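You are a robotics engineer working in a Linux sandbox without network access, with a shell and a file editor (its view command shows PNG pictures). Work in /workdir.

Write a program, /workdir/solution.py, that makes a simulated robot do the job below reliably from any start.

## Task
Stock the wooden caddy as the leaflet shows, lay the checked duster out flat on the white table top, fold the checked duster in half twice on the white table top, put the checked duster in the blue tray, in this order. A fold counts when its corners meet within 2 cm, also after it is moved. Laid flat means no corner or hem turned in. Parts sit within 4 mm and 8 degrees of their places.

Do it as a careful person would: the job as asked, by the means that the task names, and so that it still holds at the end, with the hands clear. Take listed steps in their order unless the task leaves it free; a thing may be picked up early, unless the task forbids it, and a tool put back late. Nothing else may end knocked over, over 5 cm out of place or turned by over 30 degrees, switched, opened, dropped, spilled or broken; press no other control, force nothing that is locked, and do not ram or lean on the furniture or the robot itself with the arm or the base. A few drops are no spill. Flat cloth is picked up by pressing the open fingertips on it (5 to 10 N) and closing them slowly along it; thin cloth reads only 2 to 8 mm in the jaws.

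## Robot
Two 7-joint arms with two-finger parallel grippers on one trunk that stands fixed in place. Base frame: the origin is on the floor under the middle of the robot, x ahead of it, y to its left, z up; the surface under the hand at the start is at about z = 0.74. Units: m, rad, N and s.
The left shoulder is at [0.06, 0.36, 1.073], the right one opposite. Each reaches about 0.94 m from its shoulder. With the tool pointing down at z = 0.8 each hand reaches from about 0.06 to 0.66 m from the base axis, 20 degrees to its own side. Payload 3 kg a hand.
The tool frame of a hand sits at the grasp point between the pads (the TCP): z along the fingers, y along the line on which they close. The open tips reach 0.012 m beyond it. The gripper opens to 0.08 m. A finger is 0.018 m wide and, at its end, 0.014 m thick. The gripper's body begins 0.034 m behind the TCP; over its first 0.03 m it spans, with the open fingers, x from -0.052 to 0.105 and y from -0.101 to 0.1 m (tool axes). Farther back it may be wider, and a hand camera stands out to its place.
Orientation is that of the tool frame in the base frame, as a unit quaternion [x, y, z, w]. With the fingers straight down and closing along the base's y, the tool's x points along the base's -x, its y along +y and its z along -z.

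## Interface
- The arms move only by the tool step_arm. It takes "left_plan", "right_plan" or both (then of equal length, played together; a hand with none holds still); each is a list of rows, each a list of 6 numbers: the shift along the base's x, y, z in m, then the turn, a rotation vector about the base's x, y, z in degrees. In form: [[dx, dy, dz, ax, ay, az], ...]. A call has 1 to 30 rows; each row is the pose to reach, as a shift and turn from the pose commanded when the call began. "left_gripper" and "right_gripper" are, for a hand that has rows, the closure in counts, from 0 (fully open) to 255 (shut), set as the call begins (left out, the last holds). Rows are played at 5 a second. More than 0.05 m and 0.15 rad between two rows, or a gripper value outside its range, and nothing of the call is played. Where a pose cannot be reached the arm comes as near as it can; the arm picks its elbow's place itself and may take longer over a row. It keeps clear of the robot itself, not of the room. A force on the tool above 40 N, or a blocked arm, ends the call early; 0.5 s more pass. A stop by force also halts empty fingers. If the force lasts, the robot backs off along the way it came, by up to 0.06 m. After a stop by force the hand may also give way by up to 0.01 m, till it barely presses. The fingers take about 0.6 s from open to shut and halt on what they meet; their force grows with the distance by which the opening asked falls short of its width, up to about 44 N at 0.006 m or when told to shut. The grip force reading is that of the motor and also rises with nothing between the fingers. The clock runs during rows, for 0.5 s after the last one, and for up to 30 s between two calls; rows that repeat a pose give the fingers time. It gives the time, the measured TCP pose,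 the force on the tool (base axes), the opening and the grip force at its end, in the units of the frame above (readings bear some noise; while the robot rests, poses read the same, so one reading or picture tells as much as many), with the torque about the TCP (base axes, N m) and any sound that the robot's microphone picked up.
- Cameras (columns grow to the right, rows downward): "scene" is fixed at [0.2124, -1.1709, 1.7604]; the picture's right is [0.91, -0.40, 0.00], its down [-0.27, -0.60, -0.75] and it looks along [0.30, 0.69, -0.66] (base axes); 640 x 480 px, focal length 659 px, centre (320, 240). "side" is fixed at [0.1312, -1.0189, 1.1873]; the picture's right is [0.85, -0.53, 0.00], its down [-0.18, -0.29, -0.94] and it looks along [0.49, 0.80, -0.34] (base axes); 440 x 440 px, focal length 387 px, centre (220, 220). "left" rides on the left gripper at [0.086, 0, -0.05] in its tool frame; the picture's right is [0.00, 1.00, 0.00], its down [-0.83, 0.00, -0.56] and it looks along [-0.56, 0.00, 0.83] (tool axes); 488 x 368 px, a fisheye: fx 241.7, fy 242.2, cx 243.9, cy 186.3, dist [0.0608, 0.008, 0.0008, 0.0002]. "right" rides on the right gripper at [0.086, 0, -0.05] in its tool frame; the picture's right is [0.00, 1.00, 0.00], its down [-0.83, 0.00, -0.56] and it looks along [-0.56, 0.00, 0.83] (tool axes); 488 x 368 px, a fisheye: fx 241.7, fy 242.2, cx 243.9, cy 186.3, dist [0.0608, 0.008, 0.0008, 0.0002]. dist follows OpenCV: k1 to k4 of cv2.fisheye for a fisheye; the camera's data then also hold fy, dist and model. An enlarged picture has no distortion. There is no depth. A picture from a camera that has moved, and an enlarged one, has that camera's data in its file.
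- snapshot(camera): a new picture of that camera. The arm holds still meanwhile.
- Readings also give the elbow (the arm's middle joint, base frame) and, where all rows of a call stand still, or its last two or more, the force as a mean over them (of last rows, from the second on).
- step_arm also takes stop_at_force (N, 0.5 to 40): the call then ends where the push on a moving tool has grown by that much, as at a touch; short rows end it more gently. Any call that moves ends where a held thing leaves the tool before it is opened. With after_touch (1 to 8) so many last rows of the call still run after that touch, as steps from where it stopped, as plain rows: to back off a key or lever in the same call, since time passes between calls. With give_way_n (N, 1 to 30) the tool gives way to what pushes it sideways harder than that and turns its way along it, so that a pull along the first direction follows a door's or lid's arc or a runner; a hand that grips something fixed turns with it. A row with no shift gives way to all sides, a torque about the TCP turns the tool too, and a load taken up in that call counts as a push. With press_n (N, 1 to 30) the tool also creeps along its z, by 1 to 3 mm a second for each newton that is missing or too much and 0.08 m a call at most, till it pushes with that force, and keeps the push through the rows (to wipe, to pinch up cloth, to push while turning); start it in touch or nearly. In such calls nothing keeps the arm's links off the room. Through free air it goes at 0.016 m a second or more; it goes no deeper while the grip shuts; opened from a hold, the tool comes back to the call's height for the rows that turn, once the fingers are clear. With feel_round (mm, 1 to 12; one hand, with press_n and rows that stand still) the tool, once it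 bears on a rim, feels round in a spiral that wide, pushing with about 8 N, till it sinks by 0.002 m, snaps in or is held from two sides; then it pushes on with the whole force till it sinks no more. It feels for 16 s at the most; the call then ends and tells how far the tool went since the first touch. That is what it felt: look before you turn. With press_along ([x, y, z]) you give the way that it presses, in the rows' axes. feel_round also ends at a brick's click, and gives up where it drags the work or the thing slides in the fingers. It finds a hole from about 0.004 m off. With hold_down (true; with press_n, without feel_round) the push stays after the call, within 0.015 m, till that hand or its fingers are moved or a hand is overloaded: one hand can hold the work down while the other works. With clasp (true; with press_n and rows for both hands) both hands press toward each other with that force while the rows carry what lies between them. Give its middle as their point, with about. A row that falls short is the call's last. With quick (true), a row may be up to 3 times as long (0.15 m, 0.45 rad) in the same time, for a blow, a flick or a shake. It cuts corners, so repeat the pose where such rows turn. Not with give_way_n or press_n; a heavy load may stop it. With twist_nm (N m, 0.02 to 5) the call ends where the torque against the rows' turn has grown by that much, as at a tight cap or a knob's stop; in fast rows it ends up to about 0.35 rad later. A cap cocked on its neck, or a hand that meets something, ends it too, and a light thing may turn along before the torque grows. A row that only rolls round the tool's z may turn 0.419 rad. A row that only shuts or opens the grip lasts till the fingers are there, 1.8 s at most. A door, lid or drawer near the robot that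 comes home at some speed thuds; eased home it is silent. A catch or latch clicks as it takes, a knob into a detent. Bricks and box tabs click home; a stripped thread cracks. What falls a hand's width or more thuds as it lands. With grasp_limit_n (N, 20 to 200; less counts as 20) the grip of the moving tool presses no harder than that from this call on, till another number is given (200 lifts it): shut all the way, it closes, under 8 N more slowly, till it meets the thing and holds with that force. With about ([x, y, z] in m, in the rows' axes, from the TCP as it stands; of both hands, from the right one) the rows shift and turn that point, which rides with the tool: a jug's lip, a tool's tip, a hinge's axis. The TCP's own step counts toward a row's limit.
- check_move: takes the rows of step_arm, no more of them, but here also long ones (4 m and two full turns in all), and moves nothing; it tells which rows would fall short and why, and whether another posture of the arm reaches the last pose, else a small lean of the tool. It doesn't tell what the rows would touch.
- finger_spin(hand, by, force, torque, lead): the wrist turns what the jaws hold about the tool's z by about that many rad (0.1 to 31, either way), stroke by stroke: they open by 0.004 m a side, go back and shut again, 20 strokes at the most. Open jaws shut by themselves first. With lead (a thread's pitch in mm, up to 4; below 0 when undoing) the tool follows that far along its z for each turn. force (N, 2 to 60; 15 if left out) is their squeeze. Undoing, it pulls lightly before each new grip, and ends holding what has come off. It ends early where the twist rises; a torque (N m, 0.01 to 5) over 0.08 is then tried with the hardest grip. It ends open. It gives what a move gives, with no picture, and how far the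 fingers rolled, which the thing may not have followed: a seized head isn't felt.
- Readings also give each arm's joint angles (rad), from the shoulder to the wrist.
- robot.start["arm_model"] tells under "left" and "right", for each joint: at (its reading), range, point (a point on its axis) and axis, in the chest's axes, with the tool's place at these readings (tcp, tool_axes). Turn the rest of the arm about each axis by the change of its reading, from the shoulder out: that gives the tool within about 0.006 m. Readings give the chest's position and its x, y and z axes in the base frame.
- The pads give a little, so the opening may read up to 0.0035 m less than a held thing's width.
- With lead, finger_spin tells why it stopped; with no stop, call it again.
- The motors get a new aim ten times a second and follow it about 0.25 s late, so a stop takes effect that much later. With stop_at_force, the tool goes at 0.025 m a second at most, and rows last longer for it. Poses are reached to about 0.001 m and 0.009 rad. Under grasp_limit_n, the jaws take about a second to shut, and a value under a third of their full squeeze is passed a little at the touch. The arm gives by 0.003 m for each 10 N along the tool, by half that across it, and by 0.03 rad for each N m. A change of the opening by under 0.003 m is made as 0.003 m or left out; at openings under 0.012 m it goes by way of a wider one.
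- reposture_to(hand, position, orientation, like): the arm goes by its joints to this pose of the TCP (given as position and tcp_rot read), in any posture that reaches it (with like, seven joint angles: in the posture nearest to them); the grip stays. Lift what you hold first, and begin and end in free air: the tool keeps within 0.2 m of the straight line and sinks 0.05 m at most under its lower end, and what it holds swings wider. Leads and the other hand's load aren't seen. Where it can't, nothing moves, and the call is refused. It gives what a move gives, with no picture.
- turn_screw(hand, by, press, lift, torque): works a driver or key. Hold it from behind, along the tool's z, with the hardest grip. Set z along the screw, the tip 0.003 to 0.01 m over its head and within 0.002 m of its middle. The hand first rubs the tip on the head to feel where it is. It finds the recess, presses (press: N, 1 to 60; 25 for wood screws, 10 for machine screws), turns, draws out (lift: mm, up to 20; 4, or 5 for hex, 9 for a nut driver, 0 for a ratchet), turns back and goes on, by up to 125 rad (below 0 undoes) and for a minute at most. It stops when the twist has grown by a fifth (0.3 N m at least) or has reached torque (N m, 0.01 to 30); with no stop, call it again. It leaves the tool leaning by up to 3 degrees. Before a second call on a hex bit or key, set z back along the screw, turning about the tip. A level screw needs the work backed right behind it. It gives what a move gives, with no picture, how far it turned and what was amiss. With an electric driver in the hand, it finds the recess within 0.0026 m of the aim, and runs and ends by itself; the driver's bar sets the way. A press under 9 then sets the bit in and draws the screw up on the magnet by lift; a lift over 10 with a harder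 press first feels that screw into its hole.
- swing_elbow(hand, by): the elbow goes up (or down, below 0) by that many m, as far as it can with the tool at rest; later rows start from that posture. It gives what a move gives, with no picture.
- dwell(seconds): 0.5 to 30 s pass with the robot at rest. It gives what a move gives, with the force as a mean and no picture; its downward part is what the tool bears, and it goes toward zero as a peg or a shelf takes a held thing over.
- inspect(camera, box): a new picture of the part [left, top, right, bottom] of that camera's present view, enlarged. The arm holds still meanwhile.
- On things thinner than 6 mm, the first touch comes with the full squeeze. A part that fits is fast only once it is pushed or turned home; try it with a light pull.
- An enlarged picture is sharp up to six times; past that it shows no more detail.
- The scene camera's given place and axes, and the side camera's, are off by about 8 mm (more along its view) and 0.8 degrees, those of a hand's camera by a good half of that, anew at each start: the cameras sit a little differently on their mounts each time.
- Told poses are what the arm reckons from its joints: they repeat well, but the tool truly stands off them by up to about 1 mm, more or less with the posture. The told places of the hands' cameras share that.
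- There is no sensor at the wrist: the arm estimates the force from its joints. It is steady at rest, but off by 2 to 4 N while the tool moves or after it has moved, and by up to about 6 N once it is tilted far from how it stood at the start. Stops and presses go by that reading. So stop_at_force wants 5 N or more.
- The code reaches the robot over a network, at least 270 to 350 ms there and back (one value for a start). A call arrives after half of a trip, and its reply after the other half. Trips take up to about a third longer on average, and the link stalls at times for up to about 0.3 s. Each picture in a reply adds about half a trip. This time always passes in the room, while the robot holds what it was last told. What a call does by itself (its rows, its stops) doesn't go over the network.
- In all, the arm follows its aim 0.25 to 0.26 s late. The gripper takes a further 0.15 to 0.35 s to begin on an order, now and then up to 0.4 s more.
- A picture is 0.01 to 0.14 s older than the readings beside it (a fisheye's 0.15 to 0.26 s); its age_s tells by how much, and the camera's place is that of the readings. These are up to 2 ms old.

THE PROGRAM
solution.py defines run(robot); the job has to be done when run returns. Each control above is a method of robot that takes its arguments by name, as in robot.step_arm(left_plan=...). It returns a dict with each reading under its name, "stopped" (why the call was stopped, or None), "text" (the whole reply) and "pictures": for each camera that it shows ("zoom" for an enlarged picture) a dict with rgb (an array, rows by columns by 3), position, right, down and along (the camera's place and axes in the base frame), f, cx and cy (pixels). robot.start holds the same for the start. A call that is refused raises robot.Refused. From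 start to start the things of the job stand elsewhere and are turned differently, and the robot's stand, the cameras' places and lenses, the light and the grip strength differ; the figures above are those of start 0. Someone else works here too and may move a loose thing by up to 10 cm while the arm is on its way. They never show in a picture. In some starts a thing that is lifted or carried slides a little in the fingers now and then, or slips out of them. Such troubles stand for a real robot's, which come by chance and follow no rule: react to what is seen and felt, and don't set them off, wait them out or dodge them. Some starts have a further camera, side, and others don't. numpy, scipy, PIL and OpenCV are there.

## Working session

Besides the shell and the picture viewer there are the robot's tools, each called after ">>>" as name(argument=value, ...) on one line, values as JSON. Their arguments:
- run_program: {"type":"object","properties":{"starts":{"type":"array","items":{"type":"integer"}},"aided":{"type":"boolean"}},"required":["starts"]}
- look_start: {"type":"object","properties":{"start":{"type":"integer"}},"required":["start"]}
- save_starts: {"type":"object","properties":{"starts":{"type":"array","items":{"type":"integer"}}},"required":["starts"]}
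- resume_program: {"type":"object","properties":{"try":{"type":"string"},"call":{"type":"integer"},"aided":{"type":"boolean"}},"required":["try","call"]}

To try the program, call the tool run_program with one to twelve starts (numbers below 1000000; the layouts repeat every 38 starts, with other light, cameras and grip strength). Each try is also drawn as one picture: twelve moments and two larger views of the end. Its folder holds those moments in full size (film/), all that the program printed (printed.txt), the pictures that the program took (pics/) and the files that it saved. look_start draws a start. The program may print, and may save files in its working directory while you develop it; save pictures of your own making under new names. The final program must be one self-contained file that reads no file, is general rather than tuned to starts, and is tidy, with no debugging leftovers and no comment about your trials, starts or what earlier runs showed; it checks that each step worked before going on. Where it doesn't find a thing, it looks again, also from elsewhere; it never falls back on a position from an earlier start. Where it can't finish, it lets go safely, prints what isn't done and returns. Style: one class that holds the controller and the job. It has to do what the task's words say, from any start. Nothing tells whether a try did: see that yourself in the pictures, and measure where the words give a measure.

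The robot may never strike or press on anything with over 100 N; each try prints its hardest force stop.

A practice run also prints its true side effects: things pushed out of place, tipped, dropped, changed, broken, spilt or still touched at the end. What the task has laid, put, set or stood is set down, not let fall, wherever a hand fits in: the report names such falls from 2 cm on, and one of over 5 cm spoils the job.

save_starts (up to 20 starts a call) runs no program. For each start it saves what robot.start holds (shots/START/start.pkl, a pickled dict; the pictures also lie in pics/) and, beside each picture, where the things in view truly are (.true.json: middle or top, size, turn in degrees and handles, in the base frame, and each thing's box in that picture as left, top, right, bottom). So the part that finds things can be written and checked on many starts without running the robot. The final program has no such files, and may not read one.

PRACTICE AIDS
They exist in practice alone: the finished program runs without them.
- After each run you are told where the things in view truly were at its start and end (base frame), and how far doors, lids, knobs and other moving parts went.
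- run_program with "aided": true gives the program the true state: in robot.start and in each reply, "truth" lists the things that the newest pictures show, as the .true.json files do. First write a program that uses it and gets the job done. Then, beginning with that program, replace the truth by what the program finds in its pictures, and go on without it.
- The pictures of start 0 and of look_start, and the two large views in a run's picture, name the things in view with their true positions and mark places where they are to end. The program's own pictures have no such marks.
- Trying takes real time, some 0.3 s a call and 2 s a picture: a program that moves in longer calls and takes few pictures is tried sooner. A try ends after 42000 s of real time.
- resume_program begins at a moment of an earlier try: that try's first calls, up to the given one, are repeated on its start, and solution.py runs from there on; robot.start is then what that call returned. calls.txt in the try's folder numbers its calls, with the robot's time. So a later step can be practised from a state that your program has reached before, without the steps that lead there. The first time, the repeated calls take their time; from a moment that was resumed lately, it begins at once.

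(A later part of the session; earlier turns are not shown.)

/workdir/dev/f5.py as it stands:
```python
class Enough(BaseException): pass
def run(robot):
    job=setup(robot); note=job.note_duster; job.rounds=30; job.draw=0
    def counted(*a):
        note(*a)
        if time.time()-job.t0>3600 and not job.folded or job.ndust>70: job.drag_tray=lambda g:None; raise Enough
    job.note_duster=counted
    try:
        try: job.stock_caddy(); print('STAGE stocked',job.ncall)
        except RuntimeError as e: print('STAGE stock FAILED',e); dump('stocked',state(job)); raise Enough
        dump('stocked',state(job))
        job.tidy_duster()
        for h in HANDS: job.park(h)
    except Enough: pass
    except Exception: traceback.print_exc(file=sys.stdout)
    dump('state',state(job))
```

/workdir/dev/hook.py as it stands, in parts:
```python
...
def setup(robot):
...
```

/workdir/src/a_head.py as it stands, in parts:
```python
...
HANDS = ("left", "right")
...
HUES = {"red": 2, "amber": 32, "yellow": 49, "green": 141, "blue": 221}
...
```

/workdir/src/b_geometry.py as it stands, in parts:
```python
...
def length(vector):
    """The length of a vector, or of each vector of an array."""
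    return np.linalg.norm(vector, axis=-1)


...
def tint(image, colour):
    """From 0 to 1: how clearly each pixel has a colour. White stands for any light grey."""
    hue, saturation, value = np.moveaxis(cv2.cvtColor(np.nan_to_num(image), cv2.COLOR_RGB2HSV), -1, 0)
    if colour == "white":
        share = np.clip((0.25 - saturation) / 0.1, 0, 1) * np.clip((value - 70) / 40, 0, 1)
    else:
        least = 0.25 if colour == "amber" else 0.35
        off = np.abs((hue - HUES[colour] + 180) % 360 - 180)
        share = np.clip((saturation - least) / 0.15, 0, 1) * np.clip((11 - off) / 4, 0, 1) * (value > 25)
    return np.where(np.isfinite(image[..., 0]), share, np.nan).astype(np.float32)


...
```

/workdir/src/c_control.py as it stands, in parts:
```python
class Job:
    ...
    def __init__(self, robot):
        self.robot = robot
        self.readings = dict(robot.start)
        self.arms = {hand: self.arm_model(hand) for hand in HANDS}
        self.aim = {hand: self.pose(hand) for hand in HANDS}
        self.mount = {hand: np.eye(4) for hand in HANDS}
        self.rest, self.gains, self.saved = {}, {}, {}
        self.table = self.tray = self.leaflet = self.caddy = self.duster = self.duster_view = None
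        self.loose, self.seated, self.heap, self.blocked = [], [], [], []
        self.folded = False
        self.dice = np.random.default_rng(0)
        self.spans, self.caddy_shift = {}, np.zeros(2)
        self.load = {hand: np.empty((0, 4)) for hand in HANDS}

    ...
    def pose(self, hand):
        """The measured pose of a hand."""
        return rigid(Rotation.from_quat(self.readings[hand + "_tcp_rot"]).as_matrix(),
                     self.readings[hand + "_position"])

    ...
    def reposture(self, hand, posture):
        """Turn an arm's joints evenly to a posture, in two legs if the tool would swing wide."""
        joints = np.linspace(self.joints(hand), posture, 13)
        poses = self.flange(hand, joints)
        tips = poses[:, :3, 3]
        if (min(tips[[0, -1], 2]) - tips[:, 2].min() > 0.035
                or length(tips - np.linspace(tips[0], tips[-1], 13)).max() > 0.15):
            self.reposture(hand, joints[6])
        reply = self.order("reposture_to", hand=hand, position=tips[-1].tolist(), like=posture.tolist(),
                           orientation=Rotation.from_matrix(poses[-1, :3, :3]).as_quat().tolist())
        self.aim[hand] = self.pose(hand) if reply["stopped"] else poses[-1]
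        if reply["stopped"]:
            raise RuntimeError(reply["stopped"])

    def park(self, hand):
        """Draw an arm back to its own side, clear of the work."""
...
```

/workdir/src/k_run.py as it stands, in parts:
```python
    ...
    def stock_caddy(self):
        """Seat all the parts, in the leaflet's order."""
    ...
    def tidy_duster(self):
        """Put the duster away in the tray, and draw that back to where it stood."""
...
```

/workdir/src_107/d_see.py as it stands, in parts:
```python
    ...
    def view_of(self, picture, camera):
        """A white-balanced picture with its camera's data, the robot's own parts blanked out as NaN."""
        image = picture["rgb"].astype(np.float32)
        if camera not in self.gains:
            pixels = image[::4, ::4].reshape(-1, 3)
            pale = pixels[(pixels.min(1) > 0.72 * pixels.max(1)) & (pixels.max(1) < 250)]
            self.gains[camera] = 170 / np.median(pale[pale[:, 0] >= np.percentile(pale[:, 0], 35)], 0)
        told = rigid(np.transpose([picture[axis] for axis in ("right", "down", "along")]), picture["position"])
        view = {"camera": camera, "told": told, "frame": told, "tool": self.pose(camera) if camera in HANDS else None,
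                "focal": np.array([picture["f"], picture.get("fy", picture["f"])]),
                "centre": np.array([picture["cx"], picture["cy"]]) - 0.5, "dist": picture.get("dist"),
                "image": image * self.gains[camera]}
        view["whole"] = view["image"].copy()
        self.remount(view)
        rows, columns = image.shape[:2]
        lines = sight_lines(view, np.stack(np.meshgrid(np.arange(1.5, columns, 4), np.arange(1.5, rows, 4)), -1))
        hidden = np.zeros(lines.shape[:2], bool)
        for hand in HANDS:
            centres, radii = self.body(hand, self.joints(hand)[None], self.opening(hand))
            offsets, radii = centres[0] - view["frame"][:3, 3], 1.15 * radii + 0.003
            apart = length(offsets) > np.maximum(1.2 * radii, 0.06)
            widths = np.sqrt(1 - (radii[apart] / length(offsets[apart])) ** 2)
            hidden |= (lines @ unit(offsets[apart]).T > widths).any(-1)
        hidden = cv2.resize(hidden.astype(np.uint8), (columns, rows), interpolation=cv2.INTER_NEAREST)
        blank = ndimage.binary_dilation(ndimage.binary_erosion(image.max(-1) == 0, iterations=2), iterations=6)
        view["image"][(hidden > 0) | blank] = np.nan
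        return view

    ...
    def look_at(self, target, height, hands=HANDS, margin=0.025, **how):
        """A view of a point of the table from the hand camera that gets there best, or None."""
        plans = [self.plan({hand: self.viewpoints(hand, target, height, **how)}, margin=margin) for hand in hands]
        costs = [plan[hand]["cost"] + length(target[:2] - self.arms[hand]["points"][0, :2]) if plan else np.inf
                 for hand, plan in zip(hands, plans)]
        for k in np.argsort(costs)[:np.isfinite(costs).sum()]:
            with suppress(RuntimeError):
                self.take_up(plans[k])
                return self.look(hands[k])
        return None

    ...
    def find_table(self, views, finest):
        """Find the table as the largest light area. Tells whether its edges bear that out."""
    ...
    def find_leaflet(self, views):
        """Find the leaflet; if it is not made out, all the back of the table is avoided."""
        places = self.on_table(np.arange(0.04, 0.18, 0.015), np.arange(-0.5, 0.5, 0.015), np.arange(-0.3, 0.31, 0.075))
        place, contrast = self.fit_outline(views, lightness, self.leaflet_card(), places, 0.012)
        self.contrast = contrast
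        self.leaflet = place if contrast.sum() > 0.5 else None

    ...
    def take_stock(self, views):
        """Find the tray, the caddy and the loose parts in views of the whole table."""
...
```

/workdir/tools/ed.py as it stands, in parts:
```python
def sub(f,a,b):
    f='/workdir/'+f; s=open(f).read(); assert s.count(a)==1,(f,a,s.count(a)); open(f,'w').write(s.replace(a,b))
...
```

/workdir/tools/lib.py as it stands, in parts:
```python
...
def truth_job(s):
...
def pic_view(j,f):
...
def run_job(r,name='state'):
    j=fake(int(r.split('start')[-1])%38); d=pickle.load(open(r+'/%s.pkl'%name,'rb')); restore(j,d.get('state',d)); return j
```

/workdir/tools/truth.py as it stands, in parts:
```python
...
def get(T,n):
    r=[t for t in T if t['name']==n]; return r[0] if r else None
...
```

View /workdir/view/a.png

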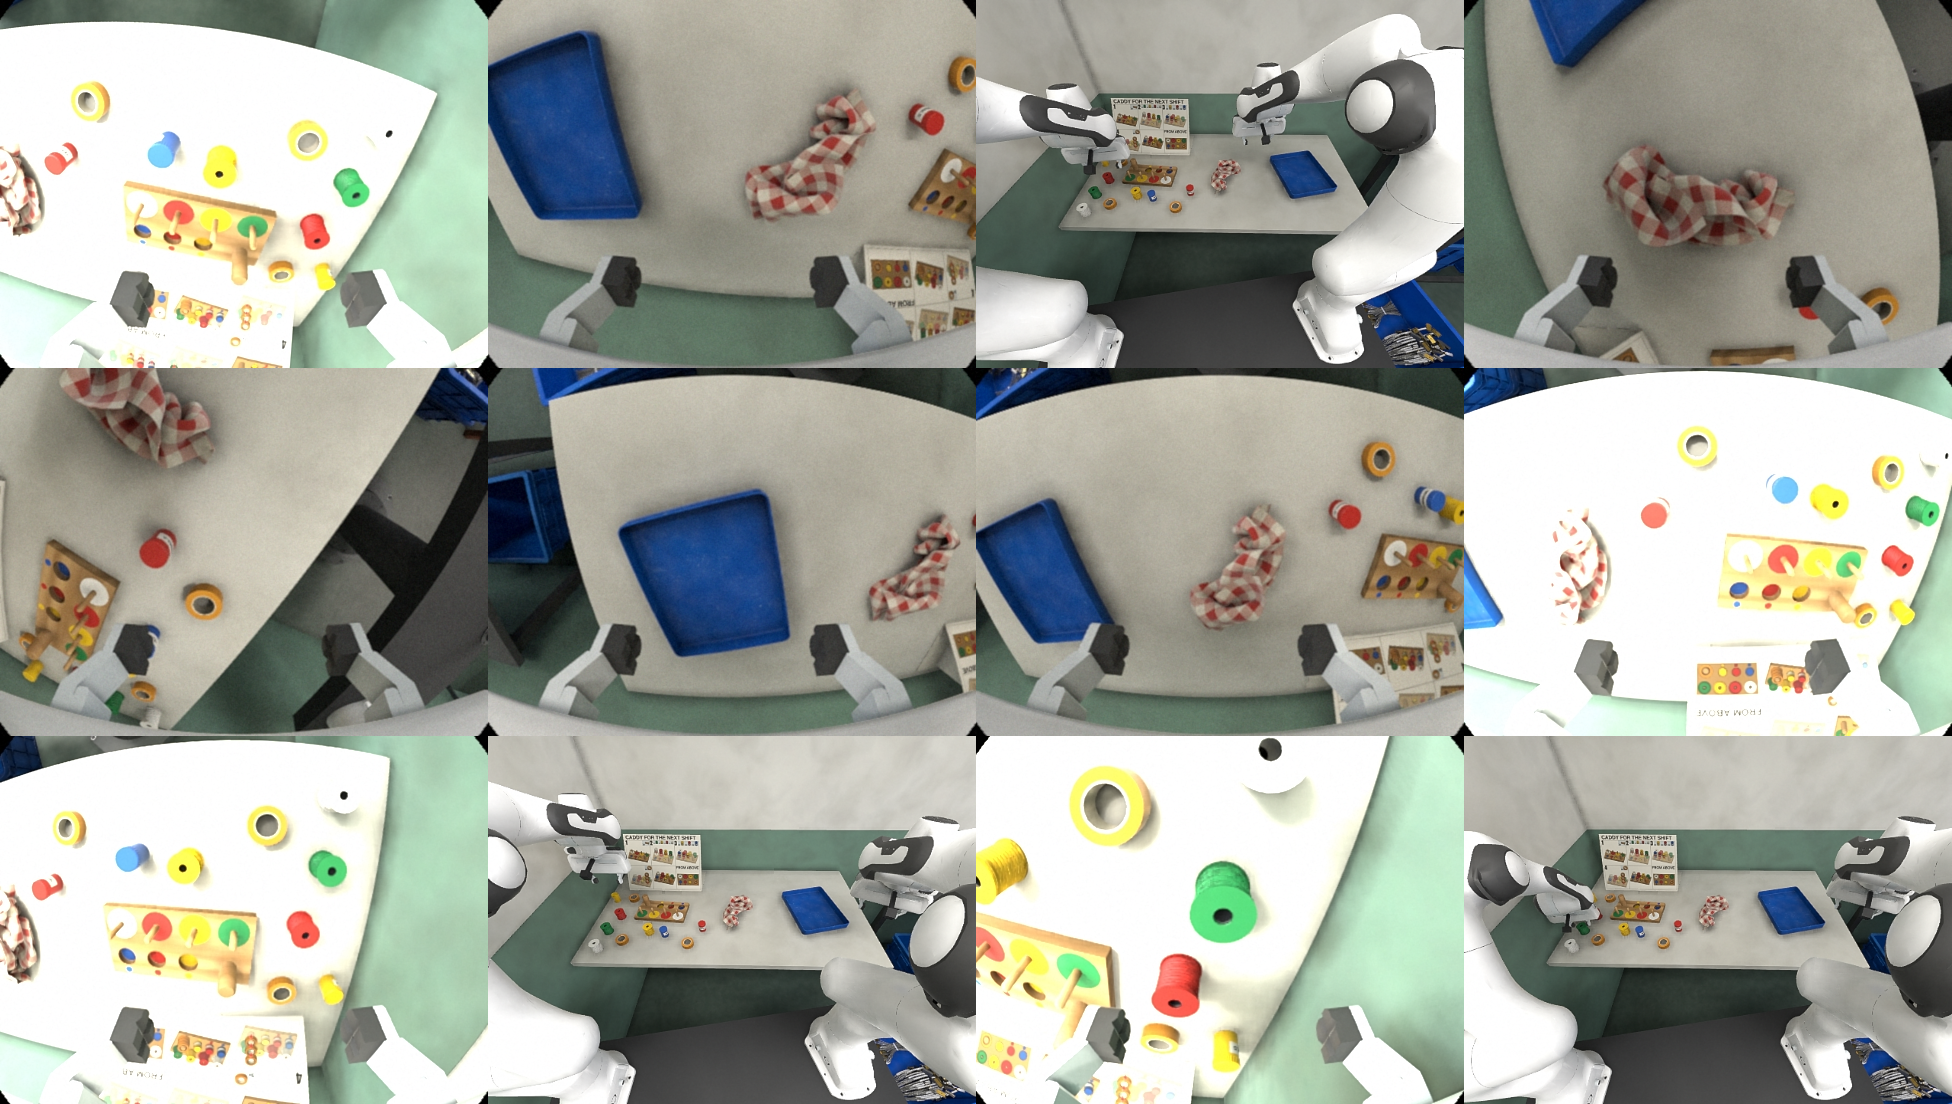

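```bash
cd /workdir && python3 - <<'E'
exec(open('tools/ed.py').read())
sub('src/d_see.py' if 'pale = pixels' in open('src/d_see.py').read() else 'src/c_control.py','pale = pixels[(pixels.min(1) > 0.72 * pixels.max(1)) & (pixels.max(1) < 250)]','pale = pixels[pixels.min(1) > 0.72 * pixels.max(1)]')
sub('src/d_see.py','''        """A view of a point of the table from the hand camera that gets there best, or None."""''','''        """A view of a point of the table from the hand camera that gets there best, or None. One that glares comes second."""''')
sub('src/d_see.py','''        for k in np.argsort(costs)[''','''        for k in np.argsort(np.add(costs, [9 * (np.max(self.gains.get(hand, 1.0)) < GLARE_GAIN) for hand in hands]))[''')
sub('src/a_head.py','HUES = ','GLARE_GAIN = 0.69\nHUES = ')
sub('src/b_geometry.py','''        off = np.abs((hue - HUES[colour] + 180) % 360 - 180)
''','''        off = (hue - HUES[colour] + 180) % 360 - 180
        off = np.abs(off - off.clip(0, 22) * (colour == "amber") * (image[..., 0] > np.nanmax(image[..., 0]) - 3))
''')
sub('src/b_geometry.py','White stands for any light grey."""','White stands for any light grey; amber in a glare looks yellow."""')
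E
cd tools; cat > t.py <<'E'
from lib import *
r='../runs/101_start191'; j=run_job(r,'stocked'); T=truth_job(191%38); j.gains={}; j.seated=[]; j.loose=[]; j.caddy=None; j.heap=[]
V=[pic_view(j,r+'/pics/'+f+'.png') for f in ('000_left','000_right','000_scene','000_side')]
print(j.find_table(V,0.02),j.table,T.table,j.gains); j.gains={}
pic_view(j,r+'/pics/005_left.png'); pic_view(j,r+'/pics/023_right.png')
V=[pic_view(j,r+'/pics/'+f+'.png') for f in ('041_right','043_right','047_left','050_left')]
print(j.find_table(V,0.004),j.table,j.contrast,j.gains); j.find_leaflet(V); print(j.leaflet,T.leaflet)
j.take_stock(V); print(j.caddy,T.caddy,j.marks)
for p in j.loose: print(p.colour,p.shape.name,p.spot,min(length(p.spot-q.spot) for q in T.loose if q[:2]==p[:2]))
print(j.mount)
E
python3 t.py
```

```text
True [ 0.7166 -0.1065 -0.1719] [ 0.73   -0.124  -0.1745] {'left': array([0.6667, 0.6667, 0.6667], dtype=float32), 'right': array([1.    , 1.018 , 1.1039], dtype=float32), 'scene': array([0.9551, 0.9659, 1.018 ], dtype=float32), 'side': array([0.8901, 0.9091, 0.9687], dtype=float32)}
True [ 0.731  -0.1231 -0.1654] [0.7359 0.8788 0.7724 0.5704] {'left': array([0.6667, 0.6667, 0.6667], dtype=float32), 'right': array([1.0625, 1.0897, 1.1888], dtype=float32)}
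[ 0.9315  0.2318 -0.1533] [ 0.9437  0.2322 -0.1786]
[0.7476 0.2368 2.8973] [0.748  0.236  2.8972] [0.85, 0.82, 0.72, 0.9, 0.83, 0.82]
green spool [0.6517 0.4845 0.74  ] 0.0005457452056313513
red spool [0.744  0.4426 0.74  ] 0.0005552458391427678
white spool [0.5545 0.5078 0.74  ] 0.001902480117250347
red pot [0.5963 0.0379 0.74  ] 0.0025599569032781627
amber tape roll [0.5833 0.4069 0.74  ] 0.000982801505338291
amber tape roll [0.5199 0.1083 0.74  ] 0.0009737844767369433
{'left': array([[ 1.    ,  0.0057,  0.0023, -0.0033],
       [-0.0057,  1.    ,  0.0009, -0.0012],
       [-0.0023, -0.0009,  1.    ,  0.0095],
       [ 0.    ,  0.    ,  0.    ,  1.    ]]), 'right': array([[ 1.    , -0.0036,  0.0015,  0.0023],
       [ 0.0036,  1.    ,  0.0031,  0.0033],
       [-0.0015, -0.0031,  1.    , -0.0033],
       [ 0.    ,  0.    ,  0.    ,  1.    ]])}
```

```bash
cd /workdir && python3 - <<'E'
exec(open('tools/ed.py').read())
sub('src/b_geometry.py','''        off = (hue - HUES[colour] + 180) % 360 - 180
        off = np.abs(off - off.clip(0, 22) * (colour == "amber") * (image[..., 0] > np.nanmax(image[..., 0]) - 3))
''','''        off = np.abs((hue - HUES[colour] + 180) % 360 - 180) - 14 * (value > value.max() - 3)
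''')
sub('src/b_geometry.py','; amber in a glare looks yellow."""','; a glare shifts hues."""')
sub('src/c_control.py','''        self.aim[hand] = self.pose(hand) if reply["stopped"] else poses[-1]
''','''        self.aim[hand] = self.pose(hand) if reply["stopped"] else poses[-1]
        self.knocks += "force" in (reply["stopped"] or "")
        if self.knocks > 2:
            raise InterruptedError("the arms keep meeting things that were not seen")
''')
sub('src/c_control.py','        self.folded = False\n','        self.folded, self.knocks = False, 0\n')
E
cd tools; python3 t.py | head -16; cd ..; cat > dev/r0.py <<'E'
def run(robot):
    job=setup(robot); job.rounds=40; job.draw=0
    try:
        job.stock_caddy(); job.tidy_duster()
        for h in HANDS: job.park(h)
    except Exception: traceback.print_exc(file=sys.stdout)
E
tools/build.sh dev/hook.py dev/f5.py
```

```text
True [ 0.7166 -0.1065 -0.1719] [ 0.73   -0.124  -0.1745] {'left': array([0.6667, 0.6667, 0.6667], dtype=float32), 'right': array([1.    , 1.018 , 1.1039], dtype=float32), 'scene': array([0.9551, 0.9659, 1.018 ], dtype=float32), 'side': array([0.8901, 0.9091, 0.9687], dtype=float32)}
True [ 0.731  -0.1231 -0.1654] [0.7359 0.8788 0.7724 0.5704] {'left': array([0.6667, 0.6667, 0.6667], dtype=float32), 'right': array([1.0625, 1.0897, 1.1888], dtype=float32)}
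[ 0.9315  0.2318 -0.1533] [ 0.9437  0.2322 -0.1786]
[0.7476 0.2368 2.8979] [0.748  0.236  2.8972] [0.85, 0.83, 0.82, 0.72, 0.82, 0.9, 0.8]
green spool [0.6517 0.4845 0.74  ] 0.0005457452056313513
yellow spool [0.618  0.2893 0.74  ] 0.0013288079450254119
red spool [0.744  0.4426 0.74  ] 0.0005552458391427678
white spool [0.5545 0.5078 0.74  ] 0.001902480117250347
yellow pot [0.8749 0.4905 0.74  ] 0.002126681015060472
red pot [0.5963 0.0379 0.74  ] 0.0025599569032781627
blue pot [0.5891 0.2127 0.74  ] 0.0016230533351843657
{'left': array([[ 1.    ,  0.0057,  0.0023, -0.0033],
       [-0.0057,  1.    ,  0.0009, -0.0012],
       [-0.0023, -0.0009,  1.    ,  0.0095],
       [ 0.    ,  0.    ,  0.    ,  1.    ]]), 'right': array([[ 1.    , -0.0036,  0.0015,  0.0023],
       [ 0.0036,  1.    ,  0.0031,  0.0033],
```

```bash
cd /workdir && sed -i 's/- 14 \* (value > value.max() - 3)/- 21 * (value > value.max() - 3)/' src/b_geometry.py && cd tools && python3 t.py | sed -n 4,14p; cd ..; cat tools/states.py; for r in 101_start196 101_start215 107_start247; do grep -B3 "STAGE stock" runs/$r/log.txt | cut -c1-150; done
```

```text
[0.7476 0.2368 2.8973] [0.748  0.236  2.8972] [0.85, 0.83, 0.82, 0.72, 0.82, 0.9, 0.8, 0.83, 0.81]
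green spool [0.6517 0.4845 0.74  ] 0.0005457452056313513
yellow spool [0.618  0.2893 0.74  ] 0.0013288079450254119
red spool [0.744  0.4426 0.74  ] 0.0005552458391427678
white spool [0.5545 0.5078 0.74  ] 0.001902480117250347
yellow pot [0.8749 0.4905 0.74  ] 0.002126681015060472
red pot [0.5963 0.0379 0.74  ] 0.0025599569032781627
blue pot [0.5891 0.2127 0.74  ] 0.0016230533351843657
amber tape roll [0.5833 0.4069 0.74  ] 0.000982801505338291
amber tape roll [0.5199 0.1083 0.74  ] 0.0009737844767369433
{'left': array([[ 1.    ,  0.0057,  0.0023, -0.0033],
# usage: states.py runs/xxx[:pklname][@call] ...  -> dev/states.py
import re,base64
exec(open('/workdir/tools/lib.py').read())
S={}
for a in sys.argv[1:]:
    a,_,n=a.partition('@'); a,_,name=a.partition(':'); log=open(a+'/log.txt').read()
    d=pickle.load(open(a+'/%s.pkl'%(name or 'state'),'rb'))
    if 'call' in d: n,d=d['call'],d['state']
    if name=='stocked': n=re.findall(r'STAGE stocked (\d+)',log)[0]
    if n: log=log[:log.find('\n#%d '%(int(n)+1))]; print(a,'call',n)
    key=sum((eval((re.findall(' %s n\\d+ p(\\[.*?\\])'%h,log) or ['[0,0,0]'])[-1]) for h in 'lr'),[])
    S[tuple(key)]=d
open('/workdir/dev/states.py','w').write('STATES=%r\n'%base64.b64encode(pickle.dumps(S)))
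#86 152.5/187 insp left  
  STRAY TRUTH [([0.808, 0.446, 0.761], 90)]
  stray [0.8084 0.4467 0.7604] [-0.9562  0.2922 -0.019 ] [0.9639 0.9638 0.9635 0.9635]
STAGE stock FAILED the red spool: no hand can get at it
#176 335.0/471 step  l n3 p[0.7093, 0.2077, 0.8796] f[-2.3, -0.6, -1.1] w0.0646  
#177 335.0/472 snap left  
  sits [0.3403 0.4094] 0.3875 1.0
STAGE stock FAILED the amber tape roll: no hand can get at it
#163 284.1/356 insp left  
  STRAY TRUTH [([0.676, 0.679, 0.758], 88)]
  stray [0.6754 0.6852 0.7512] [-0.8645  0.5022  0.0227] [0.959  0.9586 0.9526 0.9438]
STAGE stock FAILED the blue pot: no hand can get at it
```

```bash
cd /workdir && ls && wc -l src/*.py && cat tools/build.sh && cat tools/states.py && cat dev/hook.py && cat dev/f5.py && cat dev/r0.py
```

```text
dev
pics
runs
shots
solution.py
src
src_060
src_074
src_078
src_080
src_087
src_091
src_094
src_100
src_101
src_107
start0
tools
view
    89 src/a_head.py
   593 src/b_geometry.py
   350 src/c_control.py
   252 src/d_see.py
   255 src/e_parts.py
   296 src/f_stock.py
    62 src/g_look.py
   216 src/h_cloth.py
   132 src/i_flat.py
   273 src/j_fold.py
    42 src/k_run.py
  2560 total
#!/bin/bash
cd /workdir; cat src/[a-y]_*.py "$@" > solution.py; python3 -c "import ast;ast.parse(open('solution.py').read())"
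# usage: states.py runs/xxx[:pklname][@call] ...  -> dev/states.py
import re,base64
exec(open('/workdir/tools/lib.py').read())
S={}
for a in sys.argv[1:]:
    a,_,n=a.partition('@'); a,_,name=a.partition(':'); log=open(a+'/log.txt').read()
    d=pickle.load(open(a+'/%s.pkl'%(name or 'state'),'rb'))
    if 'call' in d: n,d=d['call'],d['state']
    if name=='stocked': n=re.findall(r'STAGE stocked (\d+)',log)[0]
    if n: log=log[:log.find('\n#%d '%(int(n)+1))]; print(a,'call',n)
    key=sum((eval((re.findall(' %s n\\d+ p(\\[.*?\\])'%h,log) or ['[0,0,0]'])[-1]) for h in 'lr'),[])
    S[tuple(key)]=d
open('/workdir/dev/states.py','w').write('STATES=%r\n'%base64.b64encode(pickle.dumps(S)))
import sys, time, pickle, traceback
def setup(robot):
    sys.stdout=open('log.txt','w',buffering=1); np.set_printoptions(precision=4,suppress=True,linewidth=200)
    job=Job(robot); job.t0=time.time(); job.ncall=0; job.truth={}
    order=job.order
    def logged(control,**a):
        try: r=order(control,**a); job.ncall+=1
        except RuntimeError as e: print('Trouble REFUSED',e,a.get('hand'),np.round(a.get('like',0),3)); raise
        for t in r.get('truth') or []:
            o=job.truth.get(t['name']); job.truth[t['name']]=t
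            if o and 'centre' in t and 'tape' not in t['name'] and length(np.subtract(o['centre'],t['centre']))>0.012 and max(o['centre'][2],t['centre'][2])<(0.8 if 'leaf' not in t['name'] else 2): print('  MOVED',t['name'],o['centre'],t['centre'],o.get('yaw'),t.get('yaw'),'tilt',t.get('tilt'))
        if r.get('truth'): job.truths=r['truth']
        H=[h for h in HANDS if h+'_plan' in a or a.get('hand')==h]
        print('#%d %.1f/%.0f'%(job.ncall,job.readings['t'],time.time()-job.t0),control[:4],a.get('camera',''),*[f"{h[0]} n{len(a.get(h+'_plan',[]))} p{job.readings[h+'_position']} f{job.readings[h+'_contact_force']} w{job.opening(h)}" for h in H],
              'dq %.2f'%np.abs(job.joints(a['hand'])-a['like']).max() if 'like' in a else '',*[k for k in a if k in('press_n','stop_at_force','feel_round')],r.get('stopped') or '')
        return r
    job.order=logged
    def note_held(view,held,step):
        c=transform(view['tool']@held,[0,0,step.shape.height/2]); T=[t for t in getattr(job,'truths',[]) if step.shape.name in t['name'] and step.colour in t['name']]
        if T:
            t=min(T,key=lambda t:length(t['centre']-c)); d=(t['centre']-c)@(view['tool']@held)[:3,:3]
            if length(d)>0.003 or t['tilt']>3:
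                print('  SLID',d*1000,t['tilt']); job.saved.setdefault('slid',[]).append((view,held,step[0],step[1][0],t))
    def note_trouble(step):
        job.order('snapshot',camera='scene')
        print('  TRUTH',[(t['centre'],t['tilt']) for t in getattr(job,'truths',[]) if step.shape.name in t['name'] and step.colour in t['name']])
    def note_stray(views,step,spot):
        T=[t for t in getattr(job,'truths',[]) if step.shape.name in t['name'] and step.colour in t['name']]
        print('  STRAY TRUTH',[(t['centre'],t['tilt']) for t in T]); job.nstray=getattr(job,'nstray',0)+1
        dump('stray%d'%job.nstray,dict(views=views,step=STOCK.index(step),spot=spot,truth=T,state=state(job),wide=getattr(job,'wide',None)))
    spots=job.stray_spots
    def stray_spots(views,colour): job.wide=views; return spots(views,colour)
    job.stray_spots=stray_spots
    def note_duster(views,outline):
        job.ndust=getattr(job,'ndust',0)+1; d=job.truth.get('checked duster')
        if d: D=np.array(d['own_corners']); print('  DUSTER',job.ndust,D[:,:2].tolist(),'adj',np.round(length(D-np.roll(D,-1,0))*1000),d['top_z'],d['lies_open'])
        dump('dust%02d'%job.ndust,dict(views=[{k:v for k,v in w.items() if k!='whole'} for w in views],outline=outline,truth=d,state=state(job),call=job.ncall))
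    def note_fold(tag,plan):
        if not job.truth or tag=='drawn': return
        for h in HANDS if tag in('shut','over') else ['right'] if tag=='drawn' else []: job.order('inspect',camera=h,box=[144,130,344,330])
        if tag=='end': return
        F=np.array([*to_base(job.table,[-TABLE_HALF[0],0]),job.table[2]]); D=TC(job); X=np.c_[to_local(F,D),D[:,2]-TABLE_Z]*1000
        if tag=='start': job.corder=np.lexsort((-X[:,1],X[:,0]>100)); job.cmid=X[:,1].mean()
        print('  P',tag,np.round(X[job.corder]-[0,job.cmid,0]).astype(int).tolist(),*['%s %s w%.1f'%(h[0],np.round(np.r_[to_local(F,job.pose(h)[:3,3]),job.pose(h)[2,3]-PINCH_Z]*1000-[0,job.cmid,0]),job.opening(h)*1000) for h in HANDS],'draw %d'%(1000*job.draw))
    job.note_fold=note_fold; job.span,job.press=0.07,10; job.rounds=10
    job.note_duster=note_duster; job.note_hang=job.note_action=lambda:None
    job.note_stray=note_stray; job.note_held=note_held; job.note_trouble=note_trouble
    return job
def pack(x):
    if isinstance(x,dict): return {k:(v.astype(np.float16) if k in('image','whole') else pack(v)) for k,v in x.items()}
    if isinstance(x,(list,tuple)): return [pack(v) for v in x]
    return x
def dump(name,x): pickle.dump(pack(x),open(name+'.pkl','wb'))
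def state(j):
    d={k:getattr(j,k,None) for k in ('table','tray','leaflet','caddy','heap','duster','home','mount','gains','rest','arms')}
    d['loose']=[(p.colour,p.shape.name,p.spot,p.axis) for p in j.loose]; d['seated']=[STOCK.index(p) for p in j.seated]; return d
def restore(j,d):
    SH={s.name:s for s in (SPOOL,POT,ROLL)}
    for k,v in d.items(): setattr(j,k,v)
    j.loose=[Part(c,SH[n],np.array(s),np.array(a)) for c,n,s,a in d['loose']]; j.seated=[STOCK[i] for i in d['seated']]
def resume(robot):
    import base64
    st=robot.start
    if 'left_position' not in st: st=dict(st,**robot.dwell(seconds=0.5))
    S=pickle.loads(base64.b64decode(STATES)); key=min(S,key=lambda k:np.abs(np.r_[st['left_position'],st['right_position']]-k).sum())
    Job.arm_model=lambda s,h:S[key]['arms'][h]
    class R:
        start=st
        def __getattr__(s,k): return getattr(robot,k)
    job=setup(R()); restore(job,S[key]); return job
def duster(job,cam='scene'):
    job.order('snapshot',camera=cam); d=job.truth['checked duster']; print('   duster',d['own_corners'],d['top_z'],d['lies_open']); return np.array(d['own_corners'])
def spread(C): return length(C[:,None]-C).max()
def layers(job,yaw,tag):
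    job.order('snapshot',camera='scene'); d=job.truth['checked duster']; D=np.array(d['own_corners']); R=np.c_[to_local([*D.mean(0)[:2],yaw],D),D[:,2]-D[:,2].mean()]
    print('  L',tag,np.round(R*1000).astype(int).tolist(),'adj',np.round(length(D-np.roll(D,-1,0))*1000),'max %.0f'%(1000*spread(D)),d['top_z'],d['lies_open']); return D
def watch(job,zoom=None):
    order=job.order
    def watched(control,**a):
        r=order(control,**a)
        if control=='step_arm':
            l,q=job.pose('left')[:3,3],job.pose('right')[:3,3]
            if zoom:
                for h in HANDS: order('inspect',camera=h,box=zoom)
            else: order('snapshot',camera='scene')
            d=job.truth['checked duster']; D=np.array(d['own_corners'])
            print('  W%d'%job.ncall,np.round(np.c_[to_local([*(l+q)[:2]/2,bearing(-leftward((l-q)[:2]))],D),D[:,2]-l[2]]*1000).astype(int).tolist(),d['top_z'],'z%.3f'%l[2],[job.opening(h) for h in HANDS])
        return r
    job.order=watched
def shot(job,size=0.25,cams=('scene',)):
    c=np.mean([job.pose(h)[:3,3] for h in HANDS if job.pose(h)[2,3]<1.0 or job.opening(h)<0.02] or [at_height(job.duster,0.8)],0)-[0,0,0.05]
    for cam in cams:
        if cam not in job.saved: job.saved[cam]=job.look(cam)
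        v=job.saved[cam]; half=size*v['focal'][0]/length(c-v['frame'][:3,3])
        Job.order(job,'inspect',camera=cam,box=np.round(np.clip(project(v,c)+[[-half],[half]],0,v['image'].shape[1::-1])).astype(int).ravel().tolist())
def film(job,size=0.22,cams=('scene',)):
    order=job.order
    def filmed(control,**a):
        r=order(control,**a)
        if control=='step_arm': shot(job,size,cams)
        return r
    job.order=filmed
def TC(job): return np.array(job.truth['checked duster']['own_corners'])
def ACW(job):
    D=TC(job)[:,:2]; return D if leftward(D[1]-D[0])@(D[2]-D[1])>0 else D[::-1]
def close(job,p,yaw,h=0.2,slant=0.8,r=0.1):
    v=job.look_at(np.array(p[:2]),h,slant=slant,yaw=yaw)
    if v is not None: job.enlarge(v,at_height(p[:2],TABLE_Z),r)
class Enough(BaseException): pass
def run(robot):
    job=setup(robot); note=job.note_duster; job.rounds=30; job.draw=0
    def counted(*a):
        note(*a)
        if time.time()-job.t0>3600 and not job.folded or job.ndust>70: job.drag_tray=lambda g:None; raise Enough
    job.note_duster=counted
    try:
        try: job.stock_caddy(); print('STAGE stocked',job.ncall)
        except RuntimeError as e: print('STAGE stock FAILED',e); dump('stocked',state(job)); raise Enough
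        dump('stocked',state(job))
        job.tidy_duster()
        for h in HANDS: job.park(h)
    except Enough: pass
    except Exception: traceback.print_exc(file=sys.stdout)
    dump('state',state(job))
def run(robot):
    job=setup(robot); job.rounds=40; job.draw=0
    try:
        job.stock_caddy(); job.tidy_duster()
        for h in HANDS: job.park(h)
    except Exception: traceback.print_exc(file=sys.stdout)
```

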